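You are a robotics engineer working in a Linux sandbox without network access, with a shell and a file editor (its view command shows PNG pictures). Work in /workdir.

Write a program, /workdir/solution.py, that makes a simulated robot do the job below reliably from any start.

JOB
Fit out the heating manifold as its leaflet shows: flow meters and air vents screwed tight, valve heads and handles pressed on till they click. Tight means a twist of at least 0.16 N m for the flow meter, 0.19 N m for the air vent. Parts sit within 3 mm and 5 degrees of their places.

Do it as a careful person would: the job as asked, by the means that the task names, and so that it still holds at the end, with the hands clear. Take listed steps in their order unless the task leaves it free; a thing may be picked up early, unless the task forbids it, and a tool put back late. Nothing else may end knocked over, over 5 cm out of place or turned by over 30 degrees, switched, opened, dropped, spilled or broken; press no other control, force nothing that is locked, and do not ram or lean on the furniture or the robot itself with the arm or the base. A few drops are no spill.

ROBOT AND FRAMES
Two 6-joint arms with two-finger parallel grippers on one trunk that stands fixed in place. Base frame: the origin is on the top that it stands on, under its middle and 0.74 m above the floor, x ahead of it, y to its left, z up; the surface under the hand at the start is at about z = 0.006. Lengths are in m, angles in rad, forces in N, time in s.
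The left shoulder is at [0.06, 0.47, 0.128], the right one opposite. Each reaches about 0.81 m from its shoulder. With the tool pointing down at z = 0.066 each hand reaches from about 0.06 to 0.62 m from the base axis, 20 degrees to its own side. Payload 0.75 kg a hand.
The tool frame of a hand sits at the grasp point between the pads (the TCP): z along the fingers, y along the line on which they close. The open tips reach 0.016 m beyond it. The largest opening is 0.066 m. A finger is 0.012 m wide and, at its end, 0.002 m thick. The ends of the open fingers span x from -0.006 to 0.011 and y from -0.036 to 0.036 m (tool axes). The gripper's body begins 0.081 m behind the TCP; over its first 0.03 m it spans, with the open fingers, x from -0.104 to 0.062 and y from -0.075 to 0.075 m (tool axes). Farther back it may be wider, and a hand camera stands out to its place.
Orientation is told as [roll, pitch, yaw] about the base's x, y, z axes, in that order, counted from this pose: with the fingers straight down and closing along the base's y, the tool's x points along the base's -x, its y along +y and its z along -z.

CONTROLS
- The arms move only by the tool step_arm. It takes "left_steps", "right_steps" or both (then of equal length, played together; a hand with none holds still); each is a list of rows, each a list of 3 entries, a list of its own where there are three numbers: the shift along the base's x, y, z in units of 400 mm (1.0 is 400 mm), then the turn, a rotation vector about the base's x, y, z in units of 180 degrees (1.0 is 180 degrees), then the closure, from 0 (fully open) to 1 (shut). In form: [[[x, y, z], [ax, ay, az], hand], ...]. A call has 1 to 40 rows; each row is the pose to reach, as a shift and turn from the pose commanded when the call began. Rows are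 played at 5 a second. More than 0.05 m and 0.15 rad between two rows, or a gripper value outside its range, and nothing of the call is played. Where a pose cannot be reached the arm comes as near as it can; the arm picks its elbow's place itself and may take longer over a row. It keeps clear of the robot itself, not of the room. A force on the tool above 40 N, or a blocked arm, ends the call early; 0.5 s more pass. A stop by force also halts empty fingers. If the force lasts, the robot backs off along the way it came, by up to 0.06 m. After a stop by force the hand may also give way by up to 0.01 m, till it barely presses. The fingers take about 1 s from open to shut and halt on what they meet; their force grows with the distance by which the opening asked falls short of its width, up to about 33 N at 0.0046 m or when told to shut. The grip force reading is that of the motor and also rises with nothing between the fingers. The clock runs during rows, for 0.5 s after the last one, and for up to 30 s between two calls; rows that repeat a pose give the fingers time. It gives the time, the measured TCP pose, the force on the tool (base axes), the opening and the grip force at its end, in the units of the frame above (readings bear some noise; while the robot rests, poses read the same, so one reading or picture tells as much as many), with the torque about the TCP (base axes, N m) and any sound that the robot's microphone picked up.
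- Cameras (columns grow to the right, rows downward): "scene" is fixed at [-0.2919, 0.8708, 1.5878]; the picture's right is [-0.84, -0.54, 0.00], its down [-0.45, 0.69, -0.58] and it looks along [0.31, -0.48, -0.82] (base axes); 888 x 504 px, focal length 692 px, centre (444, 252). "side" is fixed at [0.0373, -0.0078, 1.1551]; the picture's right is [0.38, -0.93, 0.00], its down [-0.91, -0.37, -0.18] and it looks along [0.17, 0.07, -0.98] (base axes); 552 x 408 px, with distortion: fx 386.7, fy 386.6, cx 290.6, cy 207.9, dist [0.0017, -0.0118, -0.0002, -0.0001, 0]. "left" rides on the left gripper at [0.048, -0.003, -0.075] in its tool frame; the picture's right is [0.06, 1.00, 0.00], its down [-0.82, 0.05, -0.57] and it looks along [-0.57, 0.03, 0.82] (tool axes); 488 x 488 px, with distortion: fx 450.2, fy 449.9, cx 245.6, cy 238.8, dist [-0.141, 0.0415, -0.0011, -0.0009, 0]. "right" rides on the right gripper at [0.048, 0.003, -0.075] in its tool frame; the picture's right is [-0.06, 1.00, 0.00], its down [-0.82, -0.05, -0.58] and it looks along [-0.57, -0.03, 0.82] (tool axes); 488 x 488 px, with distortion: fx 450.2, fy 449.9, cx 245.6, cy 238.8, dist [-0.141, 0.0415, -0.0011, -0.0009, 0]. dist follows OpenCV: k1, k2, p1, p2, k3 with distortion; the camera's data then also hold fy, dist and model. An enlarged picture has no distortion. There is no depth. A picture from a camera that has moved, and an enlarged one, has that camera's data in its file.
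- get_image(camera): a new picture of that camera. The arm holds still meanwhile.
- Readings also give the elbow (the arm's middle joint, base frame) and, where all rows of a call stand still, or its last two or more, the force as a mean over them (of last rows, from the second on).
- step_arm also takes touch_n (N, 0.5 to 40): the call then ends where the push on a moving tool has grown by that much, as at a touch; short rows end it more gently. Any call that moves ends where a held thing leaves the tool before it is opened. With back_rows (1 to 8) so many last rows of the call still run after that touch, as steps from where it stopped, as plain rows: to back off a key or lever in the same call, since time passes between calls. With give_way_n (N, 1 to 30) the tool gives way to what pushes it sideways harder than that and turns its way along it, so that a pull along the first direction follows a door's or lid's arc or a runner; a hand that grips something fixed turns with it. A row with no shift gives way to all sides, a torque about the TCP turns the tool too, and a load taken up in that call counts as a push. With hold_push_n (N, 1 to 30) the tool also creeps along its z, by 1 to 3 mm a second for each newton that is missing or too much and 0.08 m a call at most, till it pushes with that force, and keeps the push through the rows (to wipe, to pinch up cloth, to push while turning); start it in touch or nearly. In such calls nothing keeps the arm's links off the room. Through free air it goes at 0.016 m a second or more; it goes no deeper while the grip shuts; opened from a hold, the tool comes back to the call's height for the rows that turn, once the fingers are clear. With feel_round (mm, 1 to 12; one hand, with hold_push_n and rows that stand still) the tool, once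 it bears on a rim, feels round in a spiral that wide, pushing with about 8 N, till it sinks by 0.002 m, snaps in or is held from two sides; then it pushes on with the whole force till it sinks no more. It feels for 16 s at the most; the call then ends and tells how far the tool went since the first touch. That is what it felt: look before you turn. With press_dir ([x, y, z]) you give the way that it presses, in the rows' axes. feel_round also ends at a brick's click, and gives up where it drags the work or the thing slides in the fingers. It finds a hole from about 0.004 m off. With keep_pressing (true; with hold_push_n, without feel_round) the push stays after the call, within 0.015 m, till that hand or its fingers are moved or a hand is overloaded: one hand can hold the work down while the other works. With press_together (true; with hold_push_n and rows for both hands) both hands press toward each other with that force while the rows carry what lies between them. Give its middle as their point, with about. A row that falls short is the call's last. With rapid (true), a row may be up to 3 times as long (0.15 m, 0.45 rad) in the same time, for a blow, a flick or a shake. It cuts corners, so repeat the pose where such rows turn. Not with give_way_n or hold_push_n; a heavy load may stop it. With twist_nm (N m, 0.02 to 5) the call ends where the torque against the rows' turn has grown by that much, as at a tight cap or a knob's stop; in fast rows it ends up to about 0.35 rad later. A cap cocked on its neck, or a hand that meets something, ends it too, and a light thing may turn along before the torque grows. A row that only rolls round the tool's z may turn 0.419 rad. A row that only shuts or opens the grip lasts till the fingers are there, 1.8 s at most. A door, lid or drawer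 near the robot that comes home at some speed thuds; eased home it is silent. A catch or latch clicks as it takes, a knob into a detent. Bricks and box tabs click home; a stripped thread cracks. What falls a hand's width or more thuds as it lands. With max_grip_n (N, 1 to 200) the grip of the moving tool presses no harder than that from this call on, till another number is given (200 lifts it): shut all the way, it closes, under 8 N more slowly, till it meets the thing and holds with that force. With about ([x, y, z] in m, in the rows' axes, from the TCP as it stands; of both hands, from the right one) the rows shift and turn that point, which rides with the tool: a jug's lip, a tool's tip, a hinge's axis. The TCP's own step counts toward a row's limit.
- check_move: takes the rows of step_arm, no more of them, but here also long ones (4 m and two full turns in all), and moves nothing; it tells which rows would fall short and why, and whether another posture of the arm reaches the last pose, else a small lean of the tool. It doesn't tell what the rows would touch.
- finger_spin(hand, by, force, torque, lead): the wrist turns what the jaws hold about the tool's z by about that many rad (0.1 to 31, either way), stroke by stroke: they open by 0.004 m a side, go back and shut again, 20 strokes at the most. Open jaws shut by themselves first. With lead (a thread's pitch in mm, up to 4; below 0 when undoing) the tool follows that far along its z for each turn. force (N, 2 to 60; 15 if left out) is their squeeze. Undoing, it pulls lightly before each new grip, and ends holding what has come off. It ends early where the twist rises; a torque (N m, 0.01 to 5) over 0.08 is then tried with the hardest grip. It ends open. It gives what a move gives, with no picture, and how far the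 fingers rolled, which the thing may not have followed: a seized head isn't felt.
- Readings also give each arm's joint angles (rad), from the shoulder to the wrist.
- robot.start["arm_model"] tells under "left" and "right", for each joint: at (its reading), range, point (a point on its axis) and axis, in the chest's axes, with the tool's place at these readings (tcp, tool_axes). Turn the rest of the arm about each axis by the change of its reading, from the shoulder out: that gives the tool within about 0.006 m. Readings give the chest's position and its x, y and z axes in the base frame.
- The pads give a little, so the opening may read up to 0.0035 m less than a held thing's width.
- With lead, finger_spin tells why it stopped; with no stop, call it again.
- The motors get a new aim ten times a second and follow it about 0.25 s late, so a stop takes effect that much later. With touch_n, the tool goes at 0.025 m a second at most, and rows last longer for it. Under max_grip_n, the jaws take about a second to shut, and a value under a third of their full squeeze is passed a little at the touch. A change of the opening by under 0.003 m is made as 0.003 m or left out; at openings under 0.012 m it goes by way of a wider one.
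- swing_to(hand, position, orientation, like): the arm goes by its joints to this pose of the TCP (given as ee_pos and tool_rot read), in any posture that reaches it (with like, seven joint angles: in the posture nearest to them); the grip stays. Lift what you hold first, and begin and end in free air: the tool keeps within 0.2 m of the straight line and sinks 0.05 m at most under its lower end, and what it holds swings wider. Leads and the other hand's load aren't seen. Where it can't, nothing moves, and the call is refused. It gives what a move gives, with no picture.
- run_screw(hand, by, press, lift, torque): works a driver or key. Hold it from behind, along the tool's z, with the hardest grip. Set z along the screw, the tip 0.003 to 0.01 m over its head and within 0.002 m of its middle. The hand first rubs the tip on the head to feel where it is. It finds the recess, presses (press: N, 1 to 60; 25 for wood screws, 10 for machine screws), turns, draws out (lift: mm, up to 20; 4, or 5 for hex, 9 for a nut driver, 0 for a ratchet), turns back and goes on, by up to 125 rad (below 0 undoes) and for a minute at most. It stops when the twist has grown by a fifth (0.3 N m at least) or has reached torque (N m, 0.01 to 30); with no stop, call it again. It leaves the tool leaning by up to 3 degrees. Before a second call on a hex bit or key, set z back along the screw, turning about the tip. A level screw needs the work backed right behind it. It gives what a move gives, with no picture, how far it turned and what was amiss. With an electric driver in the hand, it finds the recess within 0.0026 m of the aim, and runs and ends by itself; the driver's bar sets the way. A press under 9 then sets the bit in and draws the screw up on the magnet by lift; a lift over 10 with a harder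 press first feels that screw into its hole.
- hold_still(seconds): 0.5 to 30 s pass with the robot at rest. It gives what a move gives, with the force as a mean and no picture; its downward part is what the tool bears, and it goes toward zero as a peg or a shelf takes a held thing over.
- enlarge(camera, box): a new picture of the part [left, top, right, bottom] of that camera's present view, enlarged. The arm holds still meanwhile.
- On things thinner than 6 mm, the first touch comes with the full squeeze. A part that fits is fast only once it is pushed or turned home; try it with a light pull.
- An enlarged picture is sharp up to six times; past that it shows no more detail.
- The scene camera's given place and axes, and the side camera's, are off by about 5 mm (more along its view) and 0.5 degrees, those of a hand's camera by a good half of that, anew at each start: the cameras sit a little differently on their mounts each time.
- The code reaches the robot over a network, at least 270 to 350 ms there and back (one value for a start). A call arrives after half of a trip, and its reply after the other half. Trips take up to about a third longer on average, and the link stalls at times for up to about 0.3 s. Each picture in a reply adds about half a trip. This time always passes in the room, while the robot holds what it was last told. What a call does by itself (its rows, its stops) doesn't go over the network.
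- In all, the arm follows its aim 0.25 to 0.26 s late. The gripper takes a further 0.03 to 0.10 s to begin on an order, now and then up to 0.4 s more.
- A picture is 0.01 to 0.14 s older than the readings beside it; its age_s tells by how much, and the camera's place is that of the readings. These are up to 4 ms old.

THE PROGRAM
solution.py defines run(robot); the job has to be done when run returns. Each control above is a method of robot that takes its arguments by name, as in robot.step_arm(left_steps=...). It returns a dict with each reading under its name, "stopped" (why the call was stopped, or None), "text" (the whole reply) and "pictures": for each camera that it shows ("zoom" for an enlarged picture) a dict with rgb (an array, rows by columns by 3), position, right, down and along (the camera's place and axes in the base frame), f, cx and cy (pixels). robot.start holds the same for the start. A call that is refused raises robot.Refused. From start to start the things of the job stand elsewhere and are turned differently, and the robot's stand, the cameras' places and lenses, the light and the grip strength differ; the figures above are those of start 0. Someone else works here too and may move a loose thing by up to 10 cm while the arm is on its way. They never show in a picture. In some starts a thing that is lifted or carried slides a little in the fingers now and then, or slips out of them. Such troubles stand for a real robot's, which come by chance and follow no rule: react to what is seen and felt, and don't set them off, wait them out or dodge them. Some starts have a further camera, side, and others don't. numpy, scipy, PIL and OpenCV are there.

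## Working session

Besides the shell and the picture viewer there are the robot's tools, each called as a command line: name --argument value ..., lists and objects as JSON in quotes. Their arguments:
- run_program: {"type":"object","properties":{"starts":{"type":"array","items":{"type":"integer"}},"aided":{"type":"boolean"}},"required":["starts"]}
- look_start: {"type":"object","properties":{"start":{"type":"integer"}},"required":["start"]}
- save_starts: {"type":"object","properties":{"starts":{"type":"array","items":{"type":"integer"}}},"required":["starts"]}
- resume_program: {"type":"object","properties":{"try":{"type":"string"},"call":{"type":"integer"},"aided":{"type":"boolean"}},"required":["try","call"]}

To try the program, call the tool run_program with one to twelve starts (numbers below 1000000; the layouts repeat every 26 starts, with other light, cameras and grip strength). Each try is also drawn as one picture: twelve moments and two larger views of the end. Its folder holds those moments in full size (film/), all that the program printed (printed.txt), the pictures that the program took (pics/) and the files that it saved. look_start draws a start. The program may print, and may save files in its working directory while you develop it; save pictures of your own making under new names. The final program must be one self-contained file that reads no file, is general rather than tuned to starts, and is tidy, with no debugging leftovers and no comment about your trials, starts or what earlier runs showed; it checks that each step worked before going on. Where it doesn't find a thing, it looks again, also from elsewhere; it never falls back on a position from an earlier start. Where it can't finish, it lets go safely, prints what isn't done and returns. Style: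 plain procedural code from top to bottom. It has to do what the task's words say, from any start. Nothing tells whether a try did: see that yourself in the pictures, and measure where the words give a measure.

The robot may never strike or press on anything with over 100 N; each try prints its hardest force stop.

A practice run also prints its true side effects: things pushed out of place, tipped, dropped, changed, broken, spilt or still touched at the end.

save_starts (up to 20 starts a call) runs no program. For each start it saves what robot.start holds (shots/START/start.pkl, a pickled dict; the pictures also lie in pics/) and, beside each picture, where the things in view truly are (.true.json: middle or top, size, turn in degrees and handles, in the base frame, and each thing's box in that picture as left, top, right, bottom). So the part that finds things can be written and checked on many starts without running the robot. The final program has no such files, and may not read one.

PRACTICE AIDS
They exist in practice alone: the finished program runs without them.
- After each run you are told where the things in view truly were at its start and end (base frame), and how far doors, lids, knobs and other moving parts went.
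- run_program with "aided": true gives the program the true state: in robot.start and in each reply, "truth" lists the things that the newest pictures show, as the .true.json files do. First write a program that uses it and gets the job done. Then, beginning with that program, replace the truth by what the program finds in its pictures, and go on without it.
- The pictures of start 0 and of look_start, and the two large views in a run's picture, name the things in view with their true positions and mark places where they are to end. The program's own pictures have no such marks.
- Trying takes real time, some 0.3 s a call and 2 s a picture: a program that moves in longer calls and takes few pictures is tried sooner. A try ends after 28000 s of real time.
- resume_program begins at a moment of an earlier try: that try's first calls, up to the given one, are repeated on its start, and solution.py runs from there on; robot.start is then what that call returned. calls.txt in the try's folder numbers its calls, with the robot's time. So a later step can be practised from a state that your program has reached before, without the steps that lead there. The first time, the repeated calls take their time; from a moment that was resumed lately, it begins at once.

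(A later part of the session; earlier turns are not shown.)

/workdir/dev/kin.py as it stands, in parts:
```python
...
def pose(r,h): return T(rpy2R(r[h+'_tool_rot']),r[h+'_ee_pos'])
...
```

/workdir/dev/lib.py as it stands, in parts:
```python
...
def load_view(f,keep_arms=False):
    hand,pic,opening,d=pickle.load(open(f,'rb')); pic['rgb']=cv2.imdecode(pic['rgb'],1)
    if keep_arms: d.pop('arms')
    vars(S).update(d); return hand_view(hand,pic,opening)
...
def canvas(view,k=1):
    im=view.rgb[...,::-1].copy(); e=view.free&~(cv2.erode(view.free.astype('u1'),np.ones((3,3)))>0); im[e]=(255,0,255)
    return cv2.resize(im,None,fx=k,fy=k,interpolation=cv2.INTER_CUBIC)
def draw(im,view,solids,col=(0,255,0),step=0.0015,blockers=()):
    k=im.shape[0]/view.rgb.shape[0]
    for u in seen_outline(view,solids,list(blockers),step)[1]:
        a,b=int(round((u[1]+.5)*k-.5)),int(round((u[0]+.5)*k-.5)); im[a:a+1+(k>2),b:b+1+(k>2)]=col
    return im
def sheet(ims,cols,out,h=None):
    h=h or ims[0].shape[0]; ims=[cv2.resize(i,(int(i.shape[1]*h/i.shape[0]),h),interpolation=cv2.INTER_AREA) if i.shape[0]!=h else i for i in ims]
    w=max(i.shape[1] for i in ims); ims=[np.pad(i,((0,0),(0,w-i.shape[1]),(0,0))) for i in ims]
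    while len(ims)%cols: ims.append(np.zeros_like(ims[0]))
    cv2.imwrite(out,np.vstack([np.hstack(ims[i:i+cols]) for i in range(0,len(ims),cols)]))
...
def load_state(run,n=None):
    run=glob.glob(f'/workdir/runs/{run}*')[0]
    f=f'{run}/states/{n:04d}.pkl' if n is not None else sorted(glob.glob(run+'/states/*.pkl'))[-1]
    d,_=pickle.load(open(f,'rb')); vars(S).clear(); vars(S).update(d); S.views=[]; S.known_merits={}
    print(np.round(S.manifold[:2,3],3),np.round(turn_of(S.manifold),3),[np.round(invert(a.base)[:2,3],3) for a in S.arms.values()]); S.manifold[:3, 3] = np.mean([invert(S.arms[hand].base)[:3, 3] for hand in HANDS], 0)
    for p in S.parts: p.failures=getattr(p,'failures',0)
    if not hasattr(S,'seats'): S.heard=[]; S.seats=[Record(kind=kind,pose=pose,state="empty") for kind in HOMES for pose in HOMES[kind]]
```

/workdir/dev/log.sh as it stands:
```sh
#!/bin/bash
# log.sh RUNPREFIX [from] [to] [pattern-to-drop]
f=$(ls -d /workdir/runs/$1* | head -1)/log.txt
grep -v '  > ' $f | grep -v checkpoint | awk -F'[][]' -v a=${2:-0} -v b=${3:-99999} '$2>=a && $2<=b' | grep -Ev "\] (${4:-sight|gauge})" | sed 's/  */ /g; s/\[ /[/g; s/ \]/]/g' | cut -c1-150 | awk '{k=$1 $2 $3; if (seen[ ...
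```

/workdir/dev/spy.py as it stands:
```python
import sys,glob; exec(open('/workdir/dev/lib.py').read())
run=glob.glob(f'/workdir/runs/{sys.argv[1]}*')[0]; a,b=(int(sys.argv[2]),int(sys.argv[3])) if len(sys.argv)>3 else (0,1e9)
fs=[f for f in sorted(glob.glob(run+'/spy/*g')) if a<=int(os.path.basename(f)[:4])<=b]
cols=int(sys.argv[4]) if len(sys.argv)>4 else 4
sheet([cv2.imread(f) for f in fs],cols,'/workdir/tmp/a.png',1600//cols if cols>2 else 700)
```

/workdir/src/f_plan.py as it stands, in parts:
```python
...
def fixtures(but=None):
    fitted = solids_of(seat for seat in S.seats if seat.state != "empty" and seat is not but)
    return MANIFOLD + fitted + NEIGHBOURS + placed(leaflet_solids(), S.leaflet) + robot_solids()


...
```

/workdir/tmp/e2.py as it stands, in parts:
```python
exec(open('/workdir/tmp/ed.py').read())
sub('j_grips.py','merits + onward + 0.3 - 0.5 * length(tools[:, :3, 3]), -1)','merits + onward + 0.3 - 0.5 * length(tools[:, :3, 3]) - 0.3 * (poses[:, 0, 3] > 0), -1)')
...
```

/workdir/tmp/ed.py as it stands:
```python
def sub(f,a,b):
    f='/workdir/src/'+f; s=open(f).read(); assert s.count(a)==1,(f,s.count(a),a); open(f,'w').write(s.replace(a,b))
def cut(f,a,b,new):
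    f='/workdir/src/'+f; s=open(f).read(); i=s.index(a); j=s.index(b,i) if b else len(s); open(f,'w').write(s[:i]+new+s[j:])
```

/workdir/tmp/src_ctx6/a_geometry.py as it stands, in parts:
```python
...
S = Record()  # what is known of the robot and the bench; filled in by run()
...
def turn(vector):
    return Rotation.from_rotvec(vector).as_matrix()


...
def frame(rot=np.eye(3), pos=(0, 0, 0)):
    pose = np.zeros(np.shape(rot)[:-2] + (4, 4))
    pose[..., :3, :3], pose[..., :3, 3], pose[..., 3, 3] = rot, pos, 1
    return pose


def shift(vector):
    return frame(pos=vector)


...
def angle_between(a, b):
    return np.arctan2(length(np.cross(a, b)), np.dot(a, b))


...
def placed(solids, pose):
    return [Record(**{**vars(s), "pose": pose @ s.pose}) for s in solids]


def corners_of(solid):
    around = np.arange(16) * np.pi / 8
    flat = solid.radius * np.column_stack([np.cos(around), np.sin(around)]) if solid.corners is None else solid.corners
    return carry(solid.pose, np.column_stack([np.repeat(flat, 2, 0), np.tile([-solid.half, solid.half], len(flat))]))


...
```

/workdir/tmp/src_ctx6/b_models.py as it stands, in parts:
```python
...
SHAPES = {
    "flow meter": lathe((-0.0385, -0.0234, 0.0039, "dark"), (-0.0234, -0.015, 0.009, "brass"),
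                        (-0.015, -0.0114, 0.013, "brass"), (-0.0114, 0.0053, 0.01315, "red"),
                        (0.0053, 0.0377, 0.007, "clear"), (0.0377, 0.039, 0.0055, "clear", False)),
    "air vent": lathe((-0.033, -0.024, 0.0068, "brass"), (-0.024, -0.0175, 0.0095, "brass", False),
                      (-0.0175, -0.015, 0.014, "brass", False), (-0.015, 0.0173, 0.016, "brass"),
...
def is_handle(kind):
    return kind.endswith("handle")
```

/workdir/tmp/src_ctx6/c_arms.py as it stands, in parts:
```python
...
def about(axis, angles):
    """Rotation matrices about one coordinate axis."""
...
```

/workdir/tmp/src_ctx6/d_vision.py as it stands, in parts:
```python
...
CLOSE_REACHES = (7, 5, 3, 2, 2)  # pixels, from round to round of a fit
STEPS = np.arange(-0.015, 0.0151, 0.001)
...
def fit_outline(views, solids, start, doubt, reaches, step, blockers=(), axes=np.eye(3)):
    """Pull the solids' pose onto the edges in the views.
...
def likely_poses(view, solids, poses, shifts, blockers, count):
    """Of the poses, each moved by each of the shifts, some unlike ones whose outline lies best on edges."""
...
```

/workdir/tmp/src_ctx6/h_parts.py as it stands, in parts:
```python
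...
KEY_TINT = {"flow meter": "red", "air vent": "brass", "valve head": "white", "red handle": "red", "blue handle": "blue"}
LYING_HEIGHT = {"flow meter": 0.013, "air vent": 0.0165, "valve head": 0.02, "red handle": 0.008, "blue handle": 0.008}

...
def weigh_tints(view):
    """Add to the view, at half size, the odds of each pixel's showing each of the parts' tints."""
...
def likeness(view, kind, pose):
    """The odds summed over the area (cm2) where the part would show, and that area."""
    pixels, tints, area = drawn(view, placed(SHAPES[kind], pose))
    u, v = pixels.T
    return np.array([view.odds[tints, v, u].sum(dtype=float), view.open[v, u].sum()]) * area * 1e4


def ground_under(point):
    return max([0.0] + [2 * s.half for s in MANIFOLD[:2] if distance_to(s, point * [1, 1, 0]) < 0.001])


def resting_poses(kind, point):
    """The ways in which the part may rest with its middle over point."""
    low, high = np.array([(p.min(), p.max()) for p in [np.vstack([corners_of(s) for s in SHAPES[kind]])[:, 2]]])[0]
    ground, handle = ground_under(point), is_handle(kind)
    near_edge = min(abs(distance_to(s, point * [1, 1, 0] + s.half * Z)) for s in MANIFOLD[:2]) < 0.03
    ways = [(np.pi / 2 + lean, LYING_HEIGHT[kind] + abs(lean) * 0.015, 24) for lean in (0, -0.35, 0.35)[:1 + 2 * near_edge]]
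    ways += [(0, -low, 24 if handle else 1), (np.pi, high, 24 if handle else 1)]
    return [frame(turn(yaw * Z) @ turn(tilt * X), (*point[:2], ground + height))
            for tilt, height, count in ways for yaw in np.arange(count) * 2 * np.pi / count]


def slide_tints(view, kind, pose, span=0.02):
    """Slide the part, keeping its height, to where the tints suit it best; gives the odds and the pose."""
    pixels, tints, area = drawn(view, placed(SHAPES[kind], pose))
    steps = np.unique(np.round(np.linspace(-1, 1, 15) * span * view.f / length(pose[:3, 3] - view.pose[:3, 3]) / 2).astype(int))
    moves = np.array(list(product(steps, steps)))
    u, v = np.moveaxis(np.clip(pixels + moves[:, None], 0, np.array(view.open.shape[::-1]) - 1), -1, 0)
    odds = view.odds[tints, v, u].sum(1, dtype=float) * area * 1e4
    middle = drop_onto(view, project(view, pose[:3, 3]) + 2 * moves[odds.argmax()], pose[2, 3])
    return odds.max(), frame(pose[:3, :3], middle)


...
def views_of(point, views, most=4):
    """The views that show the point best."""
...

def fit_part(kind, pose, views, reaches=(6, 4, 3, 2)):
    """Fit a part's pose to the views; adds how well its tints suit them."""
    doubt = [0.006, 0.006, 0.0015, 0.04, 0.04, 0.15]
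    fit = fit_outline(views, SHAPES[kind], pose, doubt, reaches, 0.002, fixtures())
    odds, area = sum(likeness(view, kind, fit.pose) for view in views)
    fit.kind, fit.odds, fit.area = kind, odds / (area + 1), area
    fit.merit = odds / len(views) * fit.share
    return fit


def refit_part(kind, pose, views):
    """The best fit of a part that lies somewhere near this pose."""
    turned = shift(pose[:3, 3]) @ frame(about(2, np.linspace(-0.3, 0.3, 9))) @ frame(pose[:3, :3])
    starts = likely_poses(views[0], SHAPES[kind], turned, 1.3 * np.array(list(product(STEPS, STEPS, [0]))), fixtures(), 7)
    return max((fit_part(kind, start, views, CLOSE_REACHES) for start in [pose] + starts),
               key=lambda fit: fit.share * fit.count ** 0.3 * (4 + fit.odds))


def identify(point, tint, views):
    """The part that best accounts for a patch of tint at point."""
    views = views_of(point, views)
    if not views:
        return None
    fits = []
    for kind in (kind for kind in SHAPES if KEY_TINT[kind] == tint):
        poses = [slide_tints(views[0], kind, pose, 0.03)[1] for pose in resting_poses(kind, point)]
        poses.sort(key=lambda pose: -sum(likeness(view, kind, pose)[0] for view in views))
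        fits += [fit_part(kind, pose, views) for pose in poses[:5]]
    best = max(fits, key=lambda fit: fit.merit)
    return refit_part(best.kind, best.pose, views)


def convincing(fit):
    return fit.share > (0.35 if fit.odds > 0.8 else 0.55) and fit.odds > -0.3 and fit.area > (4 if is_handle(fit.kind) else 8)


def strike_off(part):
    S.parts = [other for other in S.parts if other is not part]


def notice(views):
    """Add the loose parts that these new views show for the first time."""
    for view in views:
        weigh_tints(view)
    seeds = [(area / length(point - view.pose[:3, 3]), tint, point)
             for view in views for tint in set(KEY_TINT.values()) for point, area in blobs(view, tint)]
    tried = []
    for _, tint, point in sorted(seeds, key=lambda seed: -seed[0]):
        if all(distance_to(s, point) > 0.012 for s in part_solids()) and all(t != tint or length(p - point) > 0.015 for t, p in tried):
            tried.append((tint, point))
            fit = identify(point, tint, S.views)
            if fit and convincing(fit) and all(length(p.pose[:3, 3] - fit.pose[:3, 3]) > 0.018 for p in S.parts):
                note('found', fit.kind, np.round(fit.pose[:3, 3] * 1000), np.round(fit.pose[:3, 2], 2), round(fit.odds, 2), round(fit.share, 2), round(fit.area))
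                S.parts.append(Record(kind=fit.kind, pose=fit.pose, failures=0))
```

View /workdir/tmp/a.png

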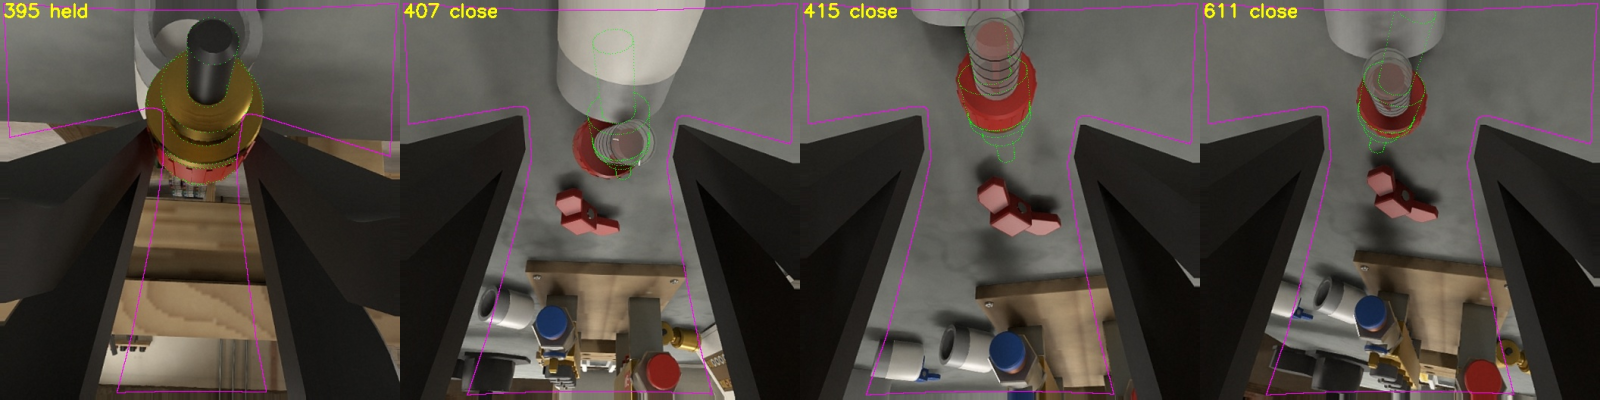

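```bash
cd /workdir && cat > tmp/e3.py <<'EOF'
exec(open('/workdir/tmp/ed.py').read())
cut('h_parts.py','def resting_poses(','def slide_tints(','''def resting_poses(kind, point, leans):
    """The ways in which the part may rest with its middle over point and its axis at these angles to the bench."""
    corners, poses = np.vstack([corners_of(s) for s in SHAPES[kind]]), []
    for lean in leans:
        tilted = turn((np.pi / 2 + lean) * X)
        middle = (*point[:2], ground_under(point) - (corners @ tilted.T)[:, 2].min())
        count = 24 if abs(lean) < 1.5 or is_handle(kind) else 1
        poses += [frame(turn(yaw * Z) @ tilted, middle) for yaw in np.arange(count) * 2 * np.pi / count]
    return poses


''')
cut('h_parts.py','def fit_part(','def convincing(','''def fit_part(kind, pose, views, reaches=(6, 4, 3, 2)):
    """Fit a part's pose to the views; adds how well its tints suit them."""
    propped = 0.15 < abs(pose[2, 2]) < 0.97
    doubt = np.array([0.006, 0.006, 0.0015, 0.04, 0.04, 0.15]) * ([1, 1, 4, 3, 3, 1] if propped and len(views) > 1 else 1)
    fit = fit_outline(views, SHAPES[kind], pose, doubt, reaches, 0.002, fixtures())
    odds, area = sum(likeness(view, kind, fit.pose) for view in views)
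    fit.kind, fit.odds, fit.area = kind, odds / (area + 1), area
    fit.merit = fit.share * fit.count ** 0.3 * (2 + fit.odds) * (0.9 if propped else 1)
    fit.cover = odds / len(views) * fit.share
    return fit


def refit_part(kind, pose, views):
    """The best fit of a part that lies somewhere near this pose, either way round."""
    starts, shifts = [pose], 1.3 * np.array(list(product(STEPS, STEPS, [0])))
    for yaw in (0, np.pi):
        turned = shift(pose[:3, 3]) @ frame(about(2, yaw + np.linspace(-0.3, 0.3, 9))) @ frame(pose[:3, :3])
        starts += likely_poses(views[0], SHAPES[kind], turned, shifts, fixtures(), 7 - 3 * (yaw > 0))
    fits = [fit_part(kind, start, views, CLOSE_REACHES) for start in starts]
    return max(fits, key=lambda fit: fit.merit * (1 if angle_between(fit.pose[:3, 2], pose[:3, 2]) < 1 else 0.95))


def identify(point, tint, views):
    """The part that best accounts for a patch of tint at point: lying or standing, else propped on something."""
    views, found = views_of(point, views), []
    for leans in [(0, -np.pi / 2, np.pi / 2), (-0.35, 0.35), (-0.7, 0.7), (-1.05, 1.05)][:2 * len(views)]:
        fits = []
        for kind in (kind for kind in SHAPES if KEY_TINT[kind] == tint):
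            poses = [slide_tints(views[0], kind, pose, 0.03)[1] for pose in resting_poses(kind, point, leans)]
            poses.sort(key=lambda pose: -sum(likeness(view, kind, pose)[0] for view in views))
            fits += [fit_part(kind, pose, views) for pose in poses[:5]]
        best = max(fits, key=lambda fit: fit.cover)
        found.append(refit_part(best.kind, best.pose, views))
        if found[-1].share > SURE + 0.05:
            break
    return max(found, key=lambda fit: fit.merit, default=None)


''')
sub('h_parts.py','''LYING_HEIGHT = {''','''SURE = 0.55  # the share of a part's outline that has to lie on edges for its pose to be trusted
LYING_HEIGHT = {''')
sub('h_parts.py','''S.parts.append(Record(kind=fit.kind, pose=fit.pose, failures=0))''','''S.parts.append(Record(kind=fit.kind, pose=fit.pose, sure=fit.share > SURE, failures=0))''')
EOF
python3 tmp/e3.py; ls runs/037_start6/views | tr '\n' ' ' | cut -c1-700; cat tmp/d3.py
```

```text
0006.pkl 0009.pkl 0012.pkl 0015.pkl 0018.pkl 0021.pkl 0024.pkl 0027.pkl 0030.pkl 0033.pkl 0037.pkl 0040.pkl 0043.pkl 0046.pkl 0049.pkl 0052.pkl 0055.pkl 0058.pkl 0061.pkl 0064.pkl 0069.pkl 0082.pkl 0085.pkl 0098.pkl 0101.pkl 0120.pkl 0133.pkl 0136.pkl 0140.pkl 0152.pkl 0159.pkl 0203.pkl 0213.pkl 0217.pkl 0221.pkl 0235.pkl 0242.pkl 0294.pkl 0304.pkl 0307.pkl 0311.pkl 0328.pkl 0336.pkl 0379.pkl 0391.pkl 0395.pkl 0407.pkl 0411.pkl 0415.pkl 0419.pkl 0422.pkl 0425.pkl 0430.pkl 0433.pkl 0436.pkl 0439.pkl 0442.pkl 0445.pkl 0448.pkl 0451.pkl 0455.pkl 0458.pkl 0461.pkl 0464.pkl 0467.pkl 0470.pkl 0473.pkl 0477.pkl 0480.pkl 0483.pkl 0486.pkl 0489.pkl 0492.pkl 0495.pkl 0498.pkl 0501.pkl 0504.pkl 0508.pk
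exec(open('/workdir/dev/lib.py').read())
import re
_identify=identify
def identify(point,tint,views):
    f=_identify(point,tint,views)
    if f: print("   ",f.kind,np.round(f.pose[:3,3]*1000),'odds %.2f share %.2f area %.0f n %d'%(f.odds,f.share,f.area,f.count), 'OK' if convincing(f) else '--')
    return f
def note(*a): pass
for run in sys.argv[1:]:
    d=glob.glob(f'/workdir/runs/{run}*')[0]
    log=open(d+'/log.txt').read()
    n0=int(re.search(r'\[(\d+)\] leaflet',log)[1]); n1=int(re.search(r'\[(\d+)\] checkpoint surveyed',log)[1])
    load_state(run,n1); st=dict(vars(S)); views=[]
    for f in sorted(glob.glob(d+'/views/*.pkl')):
        if int(f[-8:-4])<=n1: views.append((int(f[-8:-4]),load_view(f,True)))
    vars(S).update(st); S.parts=[]; S.views=[v for n,v in views if n<=n0]
    print(run,len(views))
    for v in S.views: weigh_tints(v)
    notice(S.views)
    for n,v in views:
        if n>n0: S.views.append(v); notice([v])
```

```bash
cd /workdir && cat > tmp/t3.py <<'EOF'
exec(open('/workdir/dev/lib.py').read())
R='/workdir/runs/037_start6/views/%04d.pkl'
def show(f): print("   ",f.kind,np.round(f.pose[:3,3]*1000),np.round(f.pose[:3,2],2),'odds %.2f share %.2f area %.0f n %d'%(f.odds,f.share,f.area,f.count), 'OK' if convincing(f) else '--')
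load_state('037_start6',425); st=dict(vars(S))
vs=[load_view(R%n,True) for n in (415,419,422,425)]; vars(S).update(st); S.views=vs
for v in vs: weigh_tints(v)
for k in (1,2,3,4):
    t=time.time(); f=identify(np.array([-0.008,0.372,0.018]),'red',vs[:k]); show(f); print(time.time()-t)
sheet([draw(canvas(v),v,placed(SHAPES[f.kind],f.pose)) for v in vs],4,'/workdir/tmp/a.png',360)
load_state('037_start6',98); st=dict(vars(S)); p=[p for p in S.parts if p.kind=='air vent'][1]
v=load_view(R%98,True); vars(S).update(st); weigh_tints(v); show(refit_part('air vent',p.pose,[v]))
load_state('037_start6',101); st=dict(vars(S)); p=[p for p in S.parts if p.kind=='air vent'][1]
v=load_view(R%101,True); vars(S).update(st); weigh_tints(v); show(refit_part('air vent',p.pose,[v]))
EOF
python3 tmp/t3.py; python3 tmp/d3.py 037_start6
```

```text
[0.348 0.087] [-0.009 -0.003 -0.005] [array([0.348, 0.085]), array([0.348, 0.088])]
    flow meter [-10. 367.  17.] [0.14 0.92 0.36] odds 1.15 share 0.39 area 10 n 242 OK
1.6116020679473877
    flow meter [ -7. 374.  29.] [0.19 0.75 0.64] odds 1.58 share 0.72 area 20 n 503 OK
3.1592769622802734
    flow meter [ -8. 374.  27.] [0.17 0.83 0.53] odds 1.54 share 0.62 area 34 n 811 OK
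2.6131763458251953
    flow meter [ -7. 374.  29.] [0.18 0.76 0.63] odds 1.68 share 0.73 area 45 n 1097 OK
4.470324516296387
[0.348 0.087] [-0.009 -0.003 -0.005] [array([0.348, 0.085]), array([0.348, 0.088])]
    air vent [ 137. -108.   15.] [ 0.85 -0.52  0.01] odds 2.35 share 0.65 area 12 n 132 OK
[0.348 0.087] [-0.009 -0.003 -0.005] [array([0.348, 0.085]), array([0.348, 0.088])]
    air vent [ 138. -108.   16.] [ 0.85 -0.53  0.03] odds 2.07 share 0.65 area 18 n 340 OK
[0.348 0.087] [-0.009 -0.003 -0.005] [array([0.348, 0.085]), array([0.348, 0.088])]
037_start6 20
    valve head [-109.   73.   20.] odds 2.11 share 0.77 area 92 n 1187 OK
    air vent [ 92. -84.  17.] odds 2.21 share 0.68 area 37 n 846 OK
    valve head [-203.   49.   20.] odds 1.77 share 0.81 area 91 n 1147 OK
    valve head [ -22. -383.   22.] odds 0.87 share 0.23 area 43 n 1042 --
    red handle [129.  69.   9.] odds 2.74 share 0.85 area 42 n 851 OK
    air vent [110. -93.  17.] odds 1.44 share 0.40 area 58 n 1027 OK
    valve head [-249.  187.   26.] odds 2.32 share 0.65 area 13 n 355 OK
    flow meter [-176. -279.   13.] odds 1.32 share 0.74 area 38 n 770 OK
    blue handle [-227.  -68.    7.] odds 2.52 share 0.82 area 18 n 406 OK
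    flow meter [  45. -353.   13.] odds 1.58 share 0.70 area 50 n 1092 OK
    air vent [ 138. -109.   16.] odds 1.98 share 0.74 area 57 n 1417 OK
    flow meter [ 141. -289.   13.] odds 1.33 share 0.81 area 47 n 1116 OK
    flow meter [-197. -167.   12.] odds 1.69 share 0.81 area 33 n 822 OK
    valve head [ -6. 496.  19.] odds 1.66 share 0.45 area 9 n 348 OK
    valve head [   5. -365.   21.] odds 0.50 share 0.20 area 47 n 573 --
```

View /workdir/tmp/a.png

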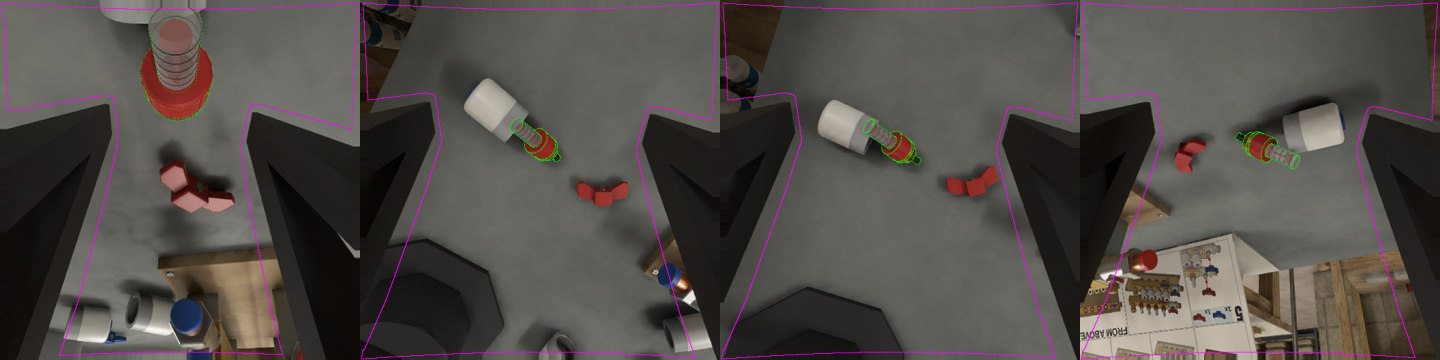

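```bash
cd /workdir && cat > tmp/t4.py <<'EOF'
import sys,glob,re,numpy as np
np.set_printoptions(precision=1,suppress=True,linewidth=200)
num=lambda s:np.array([float(x) for x in re.findall(r'-?\d+\.?\d*',s)])
rows=[]
for f in sorted(glob.glob('/workdir/runs/03[67]*/log.txt')):
    seen=[]
    for l in open(f):
        if '  > ' in l: continue
        if '] on seat' in l: seen.append(num(l.split('on seat')[1]))
        if '] top' in l: top=num(l.split('top')[1])
        if '] pressed' in l: pr=num(l.split('pressed')[1])
        if '] SEAT' in l:
            if 'head' in l and len(seen)>=2:
                t=lambda v:v[2:4]+27.5*np.radians([v[6],-v[5]])
                rows.append(np.r_[t(seen[-2]),t(seen[-1]),pr[1:3]-top[:2],top[:2],pr[0]])
                print(f.split('/')[-2][4:],l.split()[0],'top before',rows[-1][:2],'after',rows[-1][2:4],'change',rows[-1][2:4]-rows[-1][:2],'drift',rows[-1][4:6],'mid',seen[-1][2:5],l.split()[-1])
            seen=[]
EOF
python3 tmp/t4.py | awk 'NR%2==0 || /loose/'
```

```text
start31 [967] top before [-1.1 -1.1] after [-0.6  0.3] change [0.5 1.4] drift [0.5 0.8] mid [-0.1  0.4 -1.2] fast
start31 [1236] top before [0.8 3.8] after [-0.2  0. ] change [-1.  -3.8] drift [-0.8 -1.7] mid [ 0.3 -0.1 -0.1] fast
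start33 [829] top before [-0.4 -2.6] after [-0.6 -1.9] change [-0.2  0.8] drift [0.5 0. ] mid [-0.2 -0.7 -1.2] fast
start33 [997] top before [1.5 4.4] after [-1.   3.1] change [-2.4 -1.2] drift [-2.1  1.4] mid [-0.4  1.7  3.6] loose
start10 [725] top before [-2.   0.9] after [-2.1  1.5] change [-0.1  0.6] drift [-0.5  0.5] mid [-0.9  0.7 -1.7] fast
start10 [887] top before [1.2 0.7] after [-0.7 -0.1] change [-1.9 -0.8] drift [-0.8 -1.2] mid [-0.2 -0.1 -2.2] fast
start11 [741] top before [-1.9 -5.5] after [-0.4 -1.7] change [1.6 3.8] drift [2.1 1.6] mid [ 0.  -0.9 -1.2] fast
start11 [914] top before [0.4 2.2] after [-0.1 -0.1] change [-0.5 -2.3] drift [ 0.2 -0.5] mid [ 0.2 -0.3 -1.4] fast
start12 [928] top before [-0.4  0.7] after [-0.8  0.5] change [-0.4 -0.2] drift [-0.9 -0.4] mid [-0.3  0.3 -1.6] fast
start12 [1051] top before [-1.5  1.4] after [-0.5  0. ] change [ 1.  -1.4] drift [ 1.3 -1.9] mid [-0.4 -0.  -2.1] fast
start16 [790] top before [-0.9 -2.2] after [-0.4  0. ] change [0.5 2.2] drift [0.4 1.7] mid [-0.   0.1 -1.8] fast
start16 [956] top before [-0.2 -2.9] after [-1.3 -1.2] change [-1.1  1.8] drift [-0.8  1.1] mid [-0.7 -0.7 -1.4] fast
start2 [802] top before [-1.3  0.9] after [-1.1  0.3] change [ 0.1 -0.5] drift [0.5 0.1] mid [-0.5  0.3 -1.1] fast
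start2 [935] top before [ 0.1 -3.2] after [-1.  -1.6] change [-1.1  1.7] drift [-0.3  0.9] mid [-0.4 -0.7 -0.5] fast
start4 [695] top before [ 0.7 -7.8] after [-0.5 -7.9] change [-1.1 -0.1] drift [-1.3 -1.1] mid [-0.  -5.7  2.7] loose
start4 [715] top before [-0.5 -8.1] after [-1.2 -5.9] change [-0.7  2.2] drift [-1.1  0.5] mid [-0.4 -3.   3.8] loose
start4 [736] top before [-1.4 -5.6] after [-0.7 -3.4] change [0.7 2.2] drift [-0.4 -0.8] mid [-0.2 -1.8  3.2] loose
start4 [824] top before [-0.4  1.5] after [-0.9 -0.2] change [-0.5 -1.7] drift [-0.9 -1.7] mid [-0.5 -0.1 -1. ] fast
start4 [934] top before [-1.7  2.8] after [-0.7  0.6] change [ 1.  -2.2] drift [0.6 0. ] mid [-0.3  0.4 -2. ] fast
start9 [828] top before [ 0.6 -1.7] after [-0.6  0.1] change [-1.3  1.7] drift [-1.2  1.3] mid [-0.3  0.1 -1.6] fast
```

```bash
cd /workdir && dev/log.sh 037_start4 640 760 'sight|gauge|twist|pressed (8|14|19|28|32)' | cut -c1-130; python3 dev/spy.py 037_start4 660 760 4
```

```text
[642] at grasp [0.7 -0.5 -0.7]
[647] in hand 0.55 495 d [0.1 0.3 0.1] [0.1 0.3 -0.1] at [43.2 380.6 79.8] [57.2 -3.3]
[650] in hand 0.59 495 d [0.2 0.1 -0.3] [-0. 0.5 0.] at [-44.5 -73.8 154.1] [-0. -0.5]
[650] to seat [-0.045 -0.075] 1.98 [1.05 0.49 1.45 0.65 0.61 -1.01]
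[654] in hand 0.62 494 d [-0. -0.2 -0.8] [-0.1 -1.2 0.1] at [-44.1 -74.2 135.5] [-0.8 1.3]
[658] above [-0.1 -0.1 16.9]
[661] touch [0.4 -1. 6.3]
[663] in hand 0.65 495 d [-0.1 0. 0.3] [-0. 1.5 -0.] at [-44.8 -76. 117.8] [0.6 -1.6]
[665] felt [0.5 -4.2 1.2]
[667] in hand 0.69 386 d [-0.3 0.1 0.5] [0.1 8.9 -0.2] at [-44.5 -79.7 112.6] [0.7 -9.3]
[667] rests [0.5 -4.7 1.1]
[674] on seat 0.32 423 [0.8 -5.3 3.4] [5.2 -0.3 -0.]
[680] early touch 9.1
[683] top [0.7 -2.3 5.4]
[687] pressed 24 [-0.3 -3.2 4.1] [-0.2, -2.9, 23.4] []
[690] pressed 36 [-0.6 -3.4 3.7] [0.4, -1.4, 35.5] []
[695] on seat 0.31 417 [-0. -5.7 2.7] [4.6 -1. -0.]
[695] after press True
[695] SEAT valve head loose
[698] on seat 0.33 419 [0.1 -5.5 2.6] [5.5 -1.2 -0.]
[703] top [0.6 0.8 5.]
[707] pressed 24 [-0.1 1.2 4.7] [0.9, 1.5, 24.7] []
[710] pressed 36 [-0.5 1.3 4.3] [0.7, 2.7, 36.5] []
[715] on seat 0.74 417 [-0.4 -3. 3.8] [6.1 -1.6 -0.]
[715] after press False
[715] SEAT valve head loose
[718] on seat 0.75 419 [-0.7 -2.8 4.5] [5.9 -1.5 -0.]
[724] top [-0.4 -0.9 4.8]
[728] pressed 24 [-0.5 -0.9 3.4] [1.3, 2.1, 24.3] []
[731] pressed 36 [-0.8 -1.7 2.4] [-1.5, -1.2, 33.2] []
[736] on seat 0.76 421 [-0.2 -1.8 3.2] [3.3 -1.1 0.]
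[736] after press False
[736] SEAT valve head loose
[739] on seat 0.75 422 [-0.4 -1.7 3.2] [3.4 -1.1 -0.]
[744] top [0.6 -0.1 4.]
[748] pressed 24 [0.7 -0.2 2.7] [0.2, -0.1, 21.2] []
[751] pressed 36 [0.4 -0.5 0.1] [-1.3, 0.9, 28.5] ['snap']
[756] on seat 0.75 423 [-0.7 -1.7 -0.5] [4.1 -1.7 -0.]
[756] after press False
[756] SEAT valve head fast
[756] choose valve head [-151. 281. 20.] [0.73 0.68 -0.01] left 0.04 [0.524 1. 0.003 0.002] pick 1.81 seat 1.99 total 3.81 71
```

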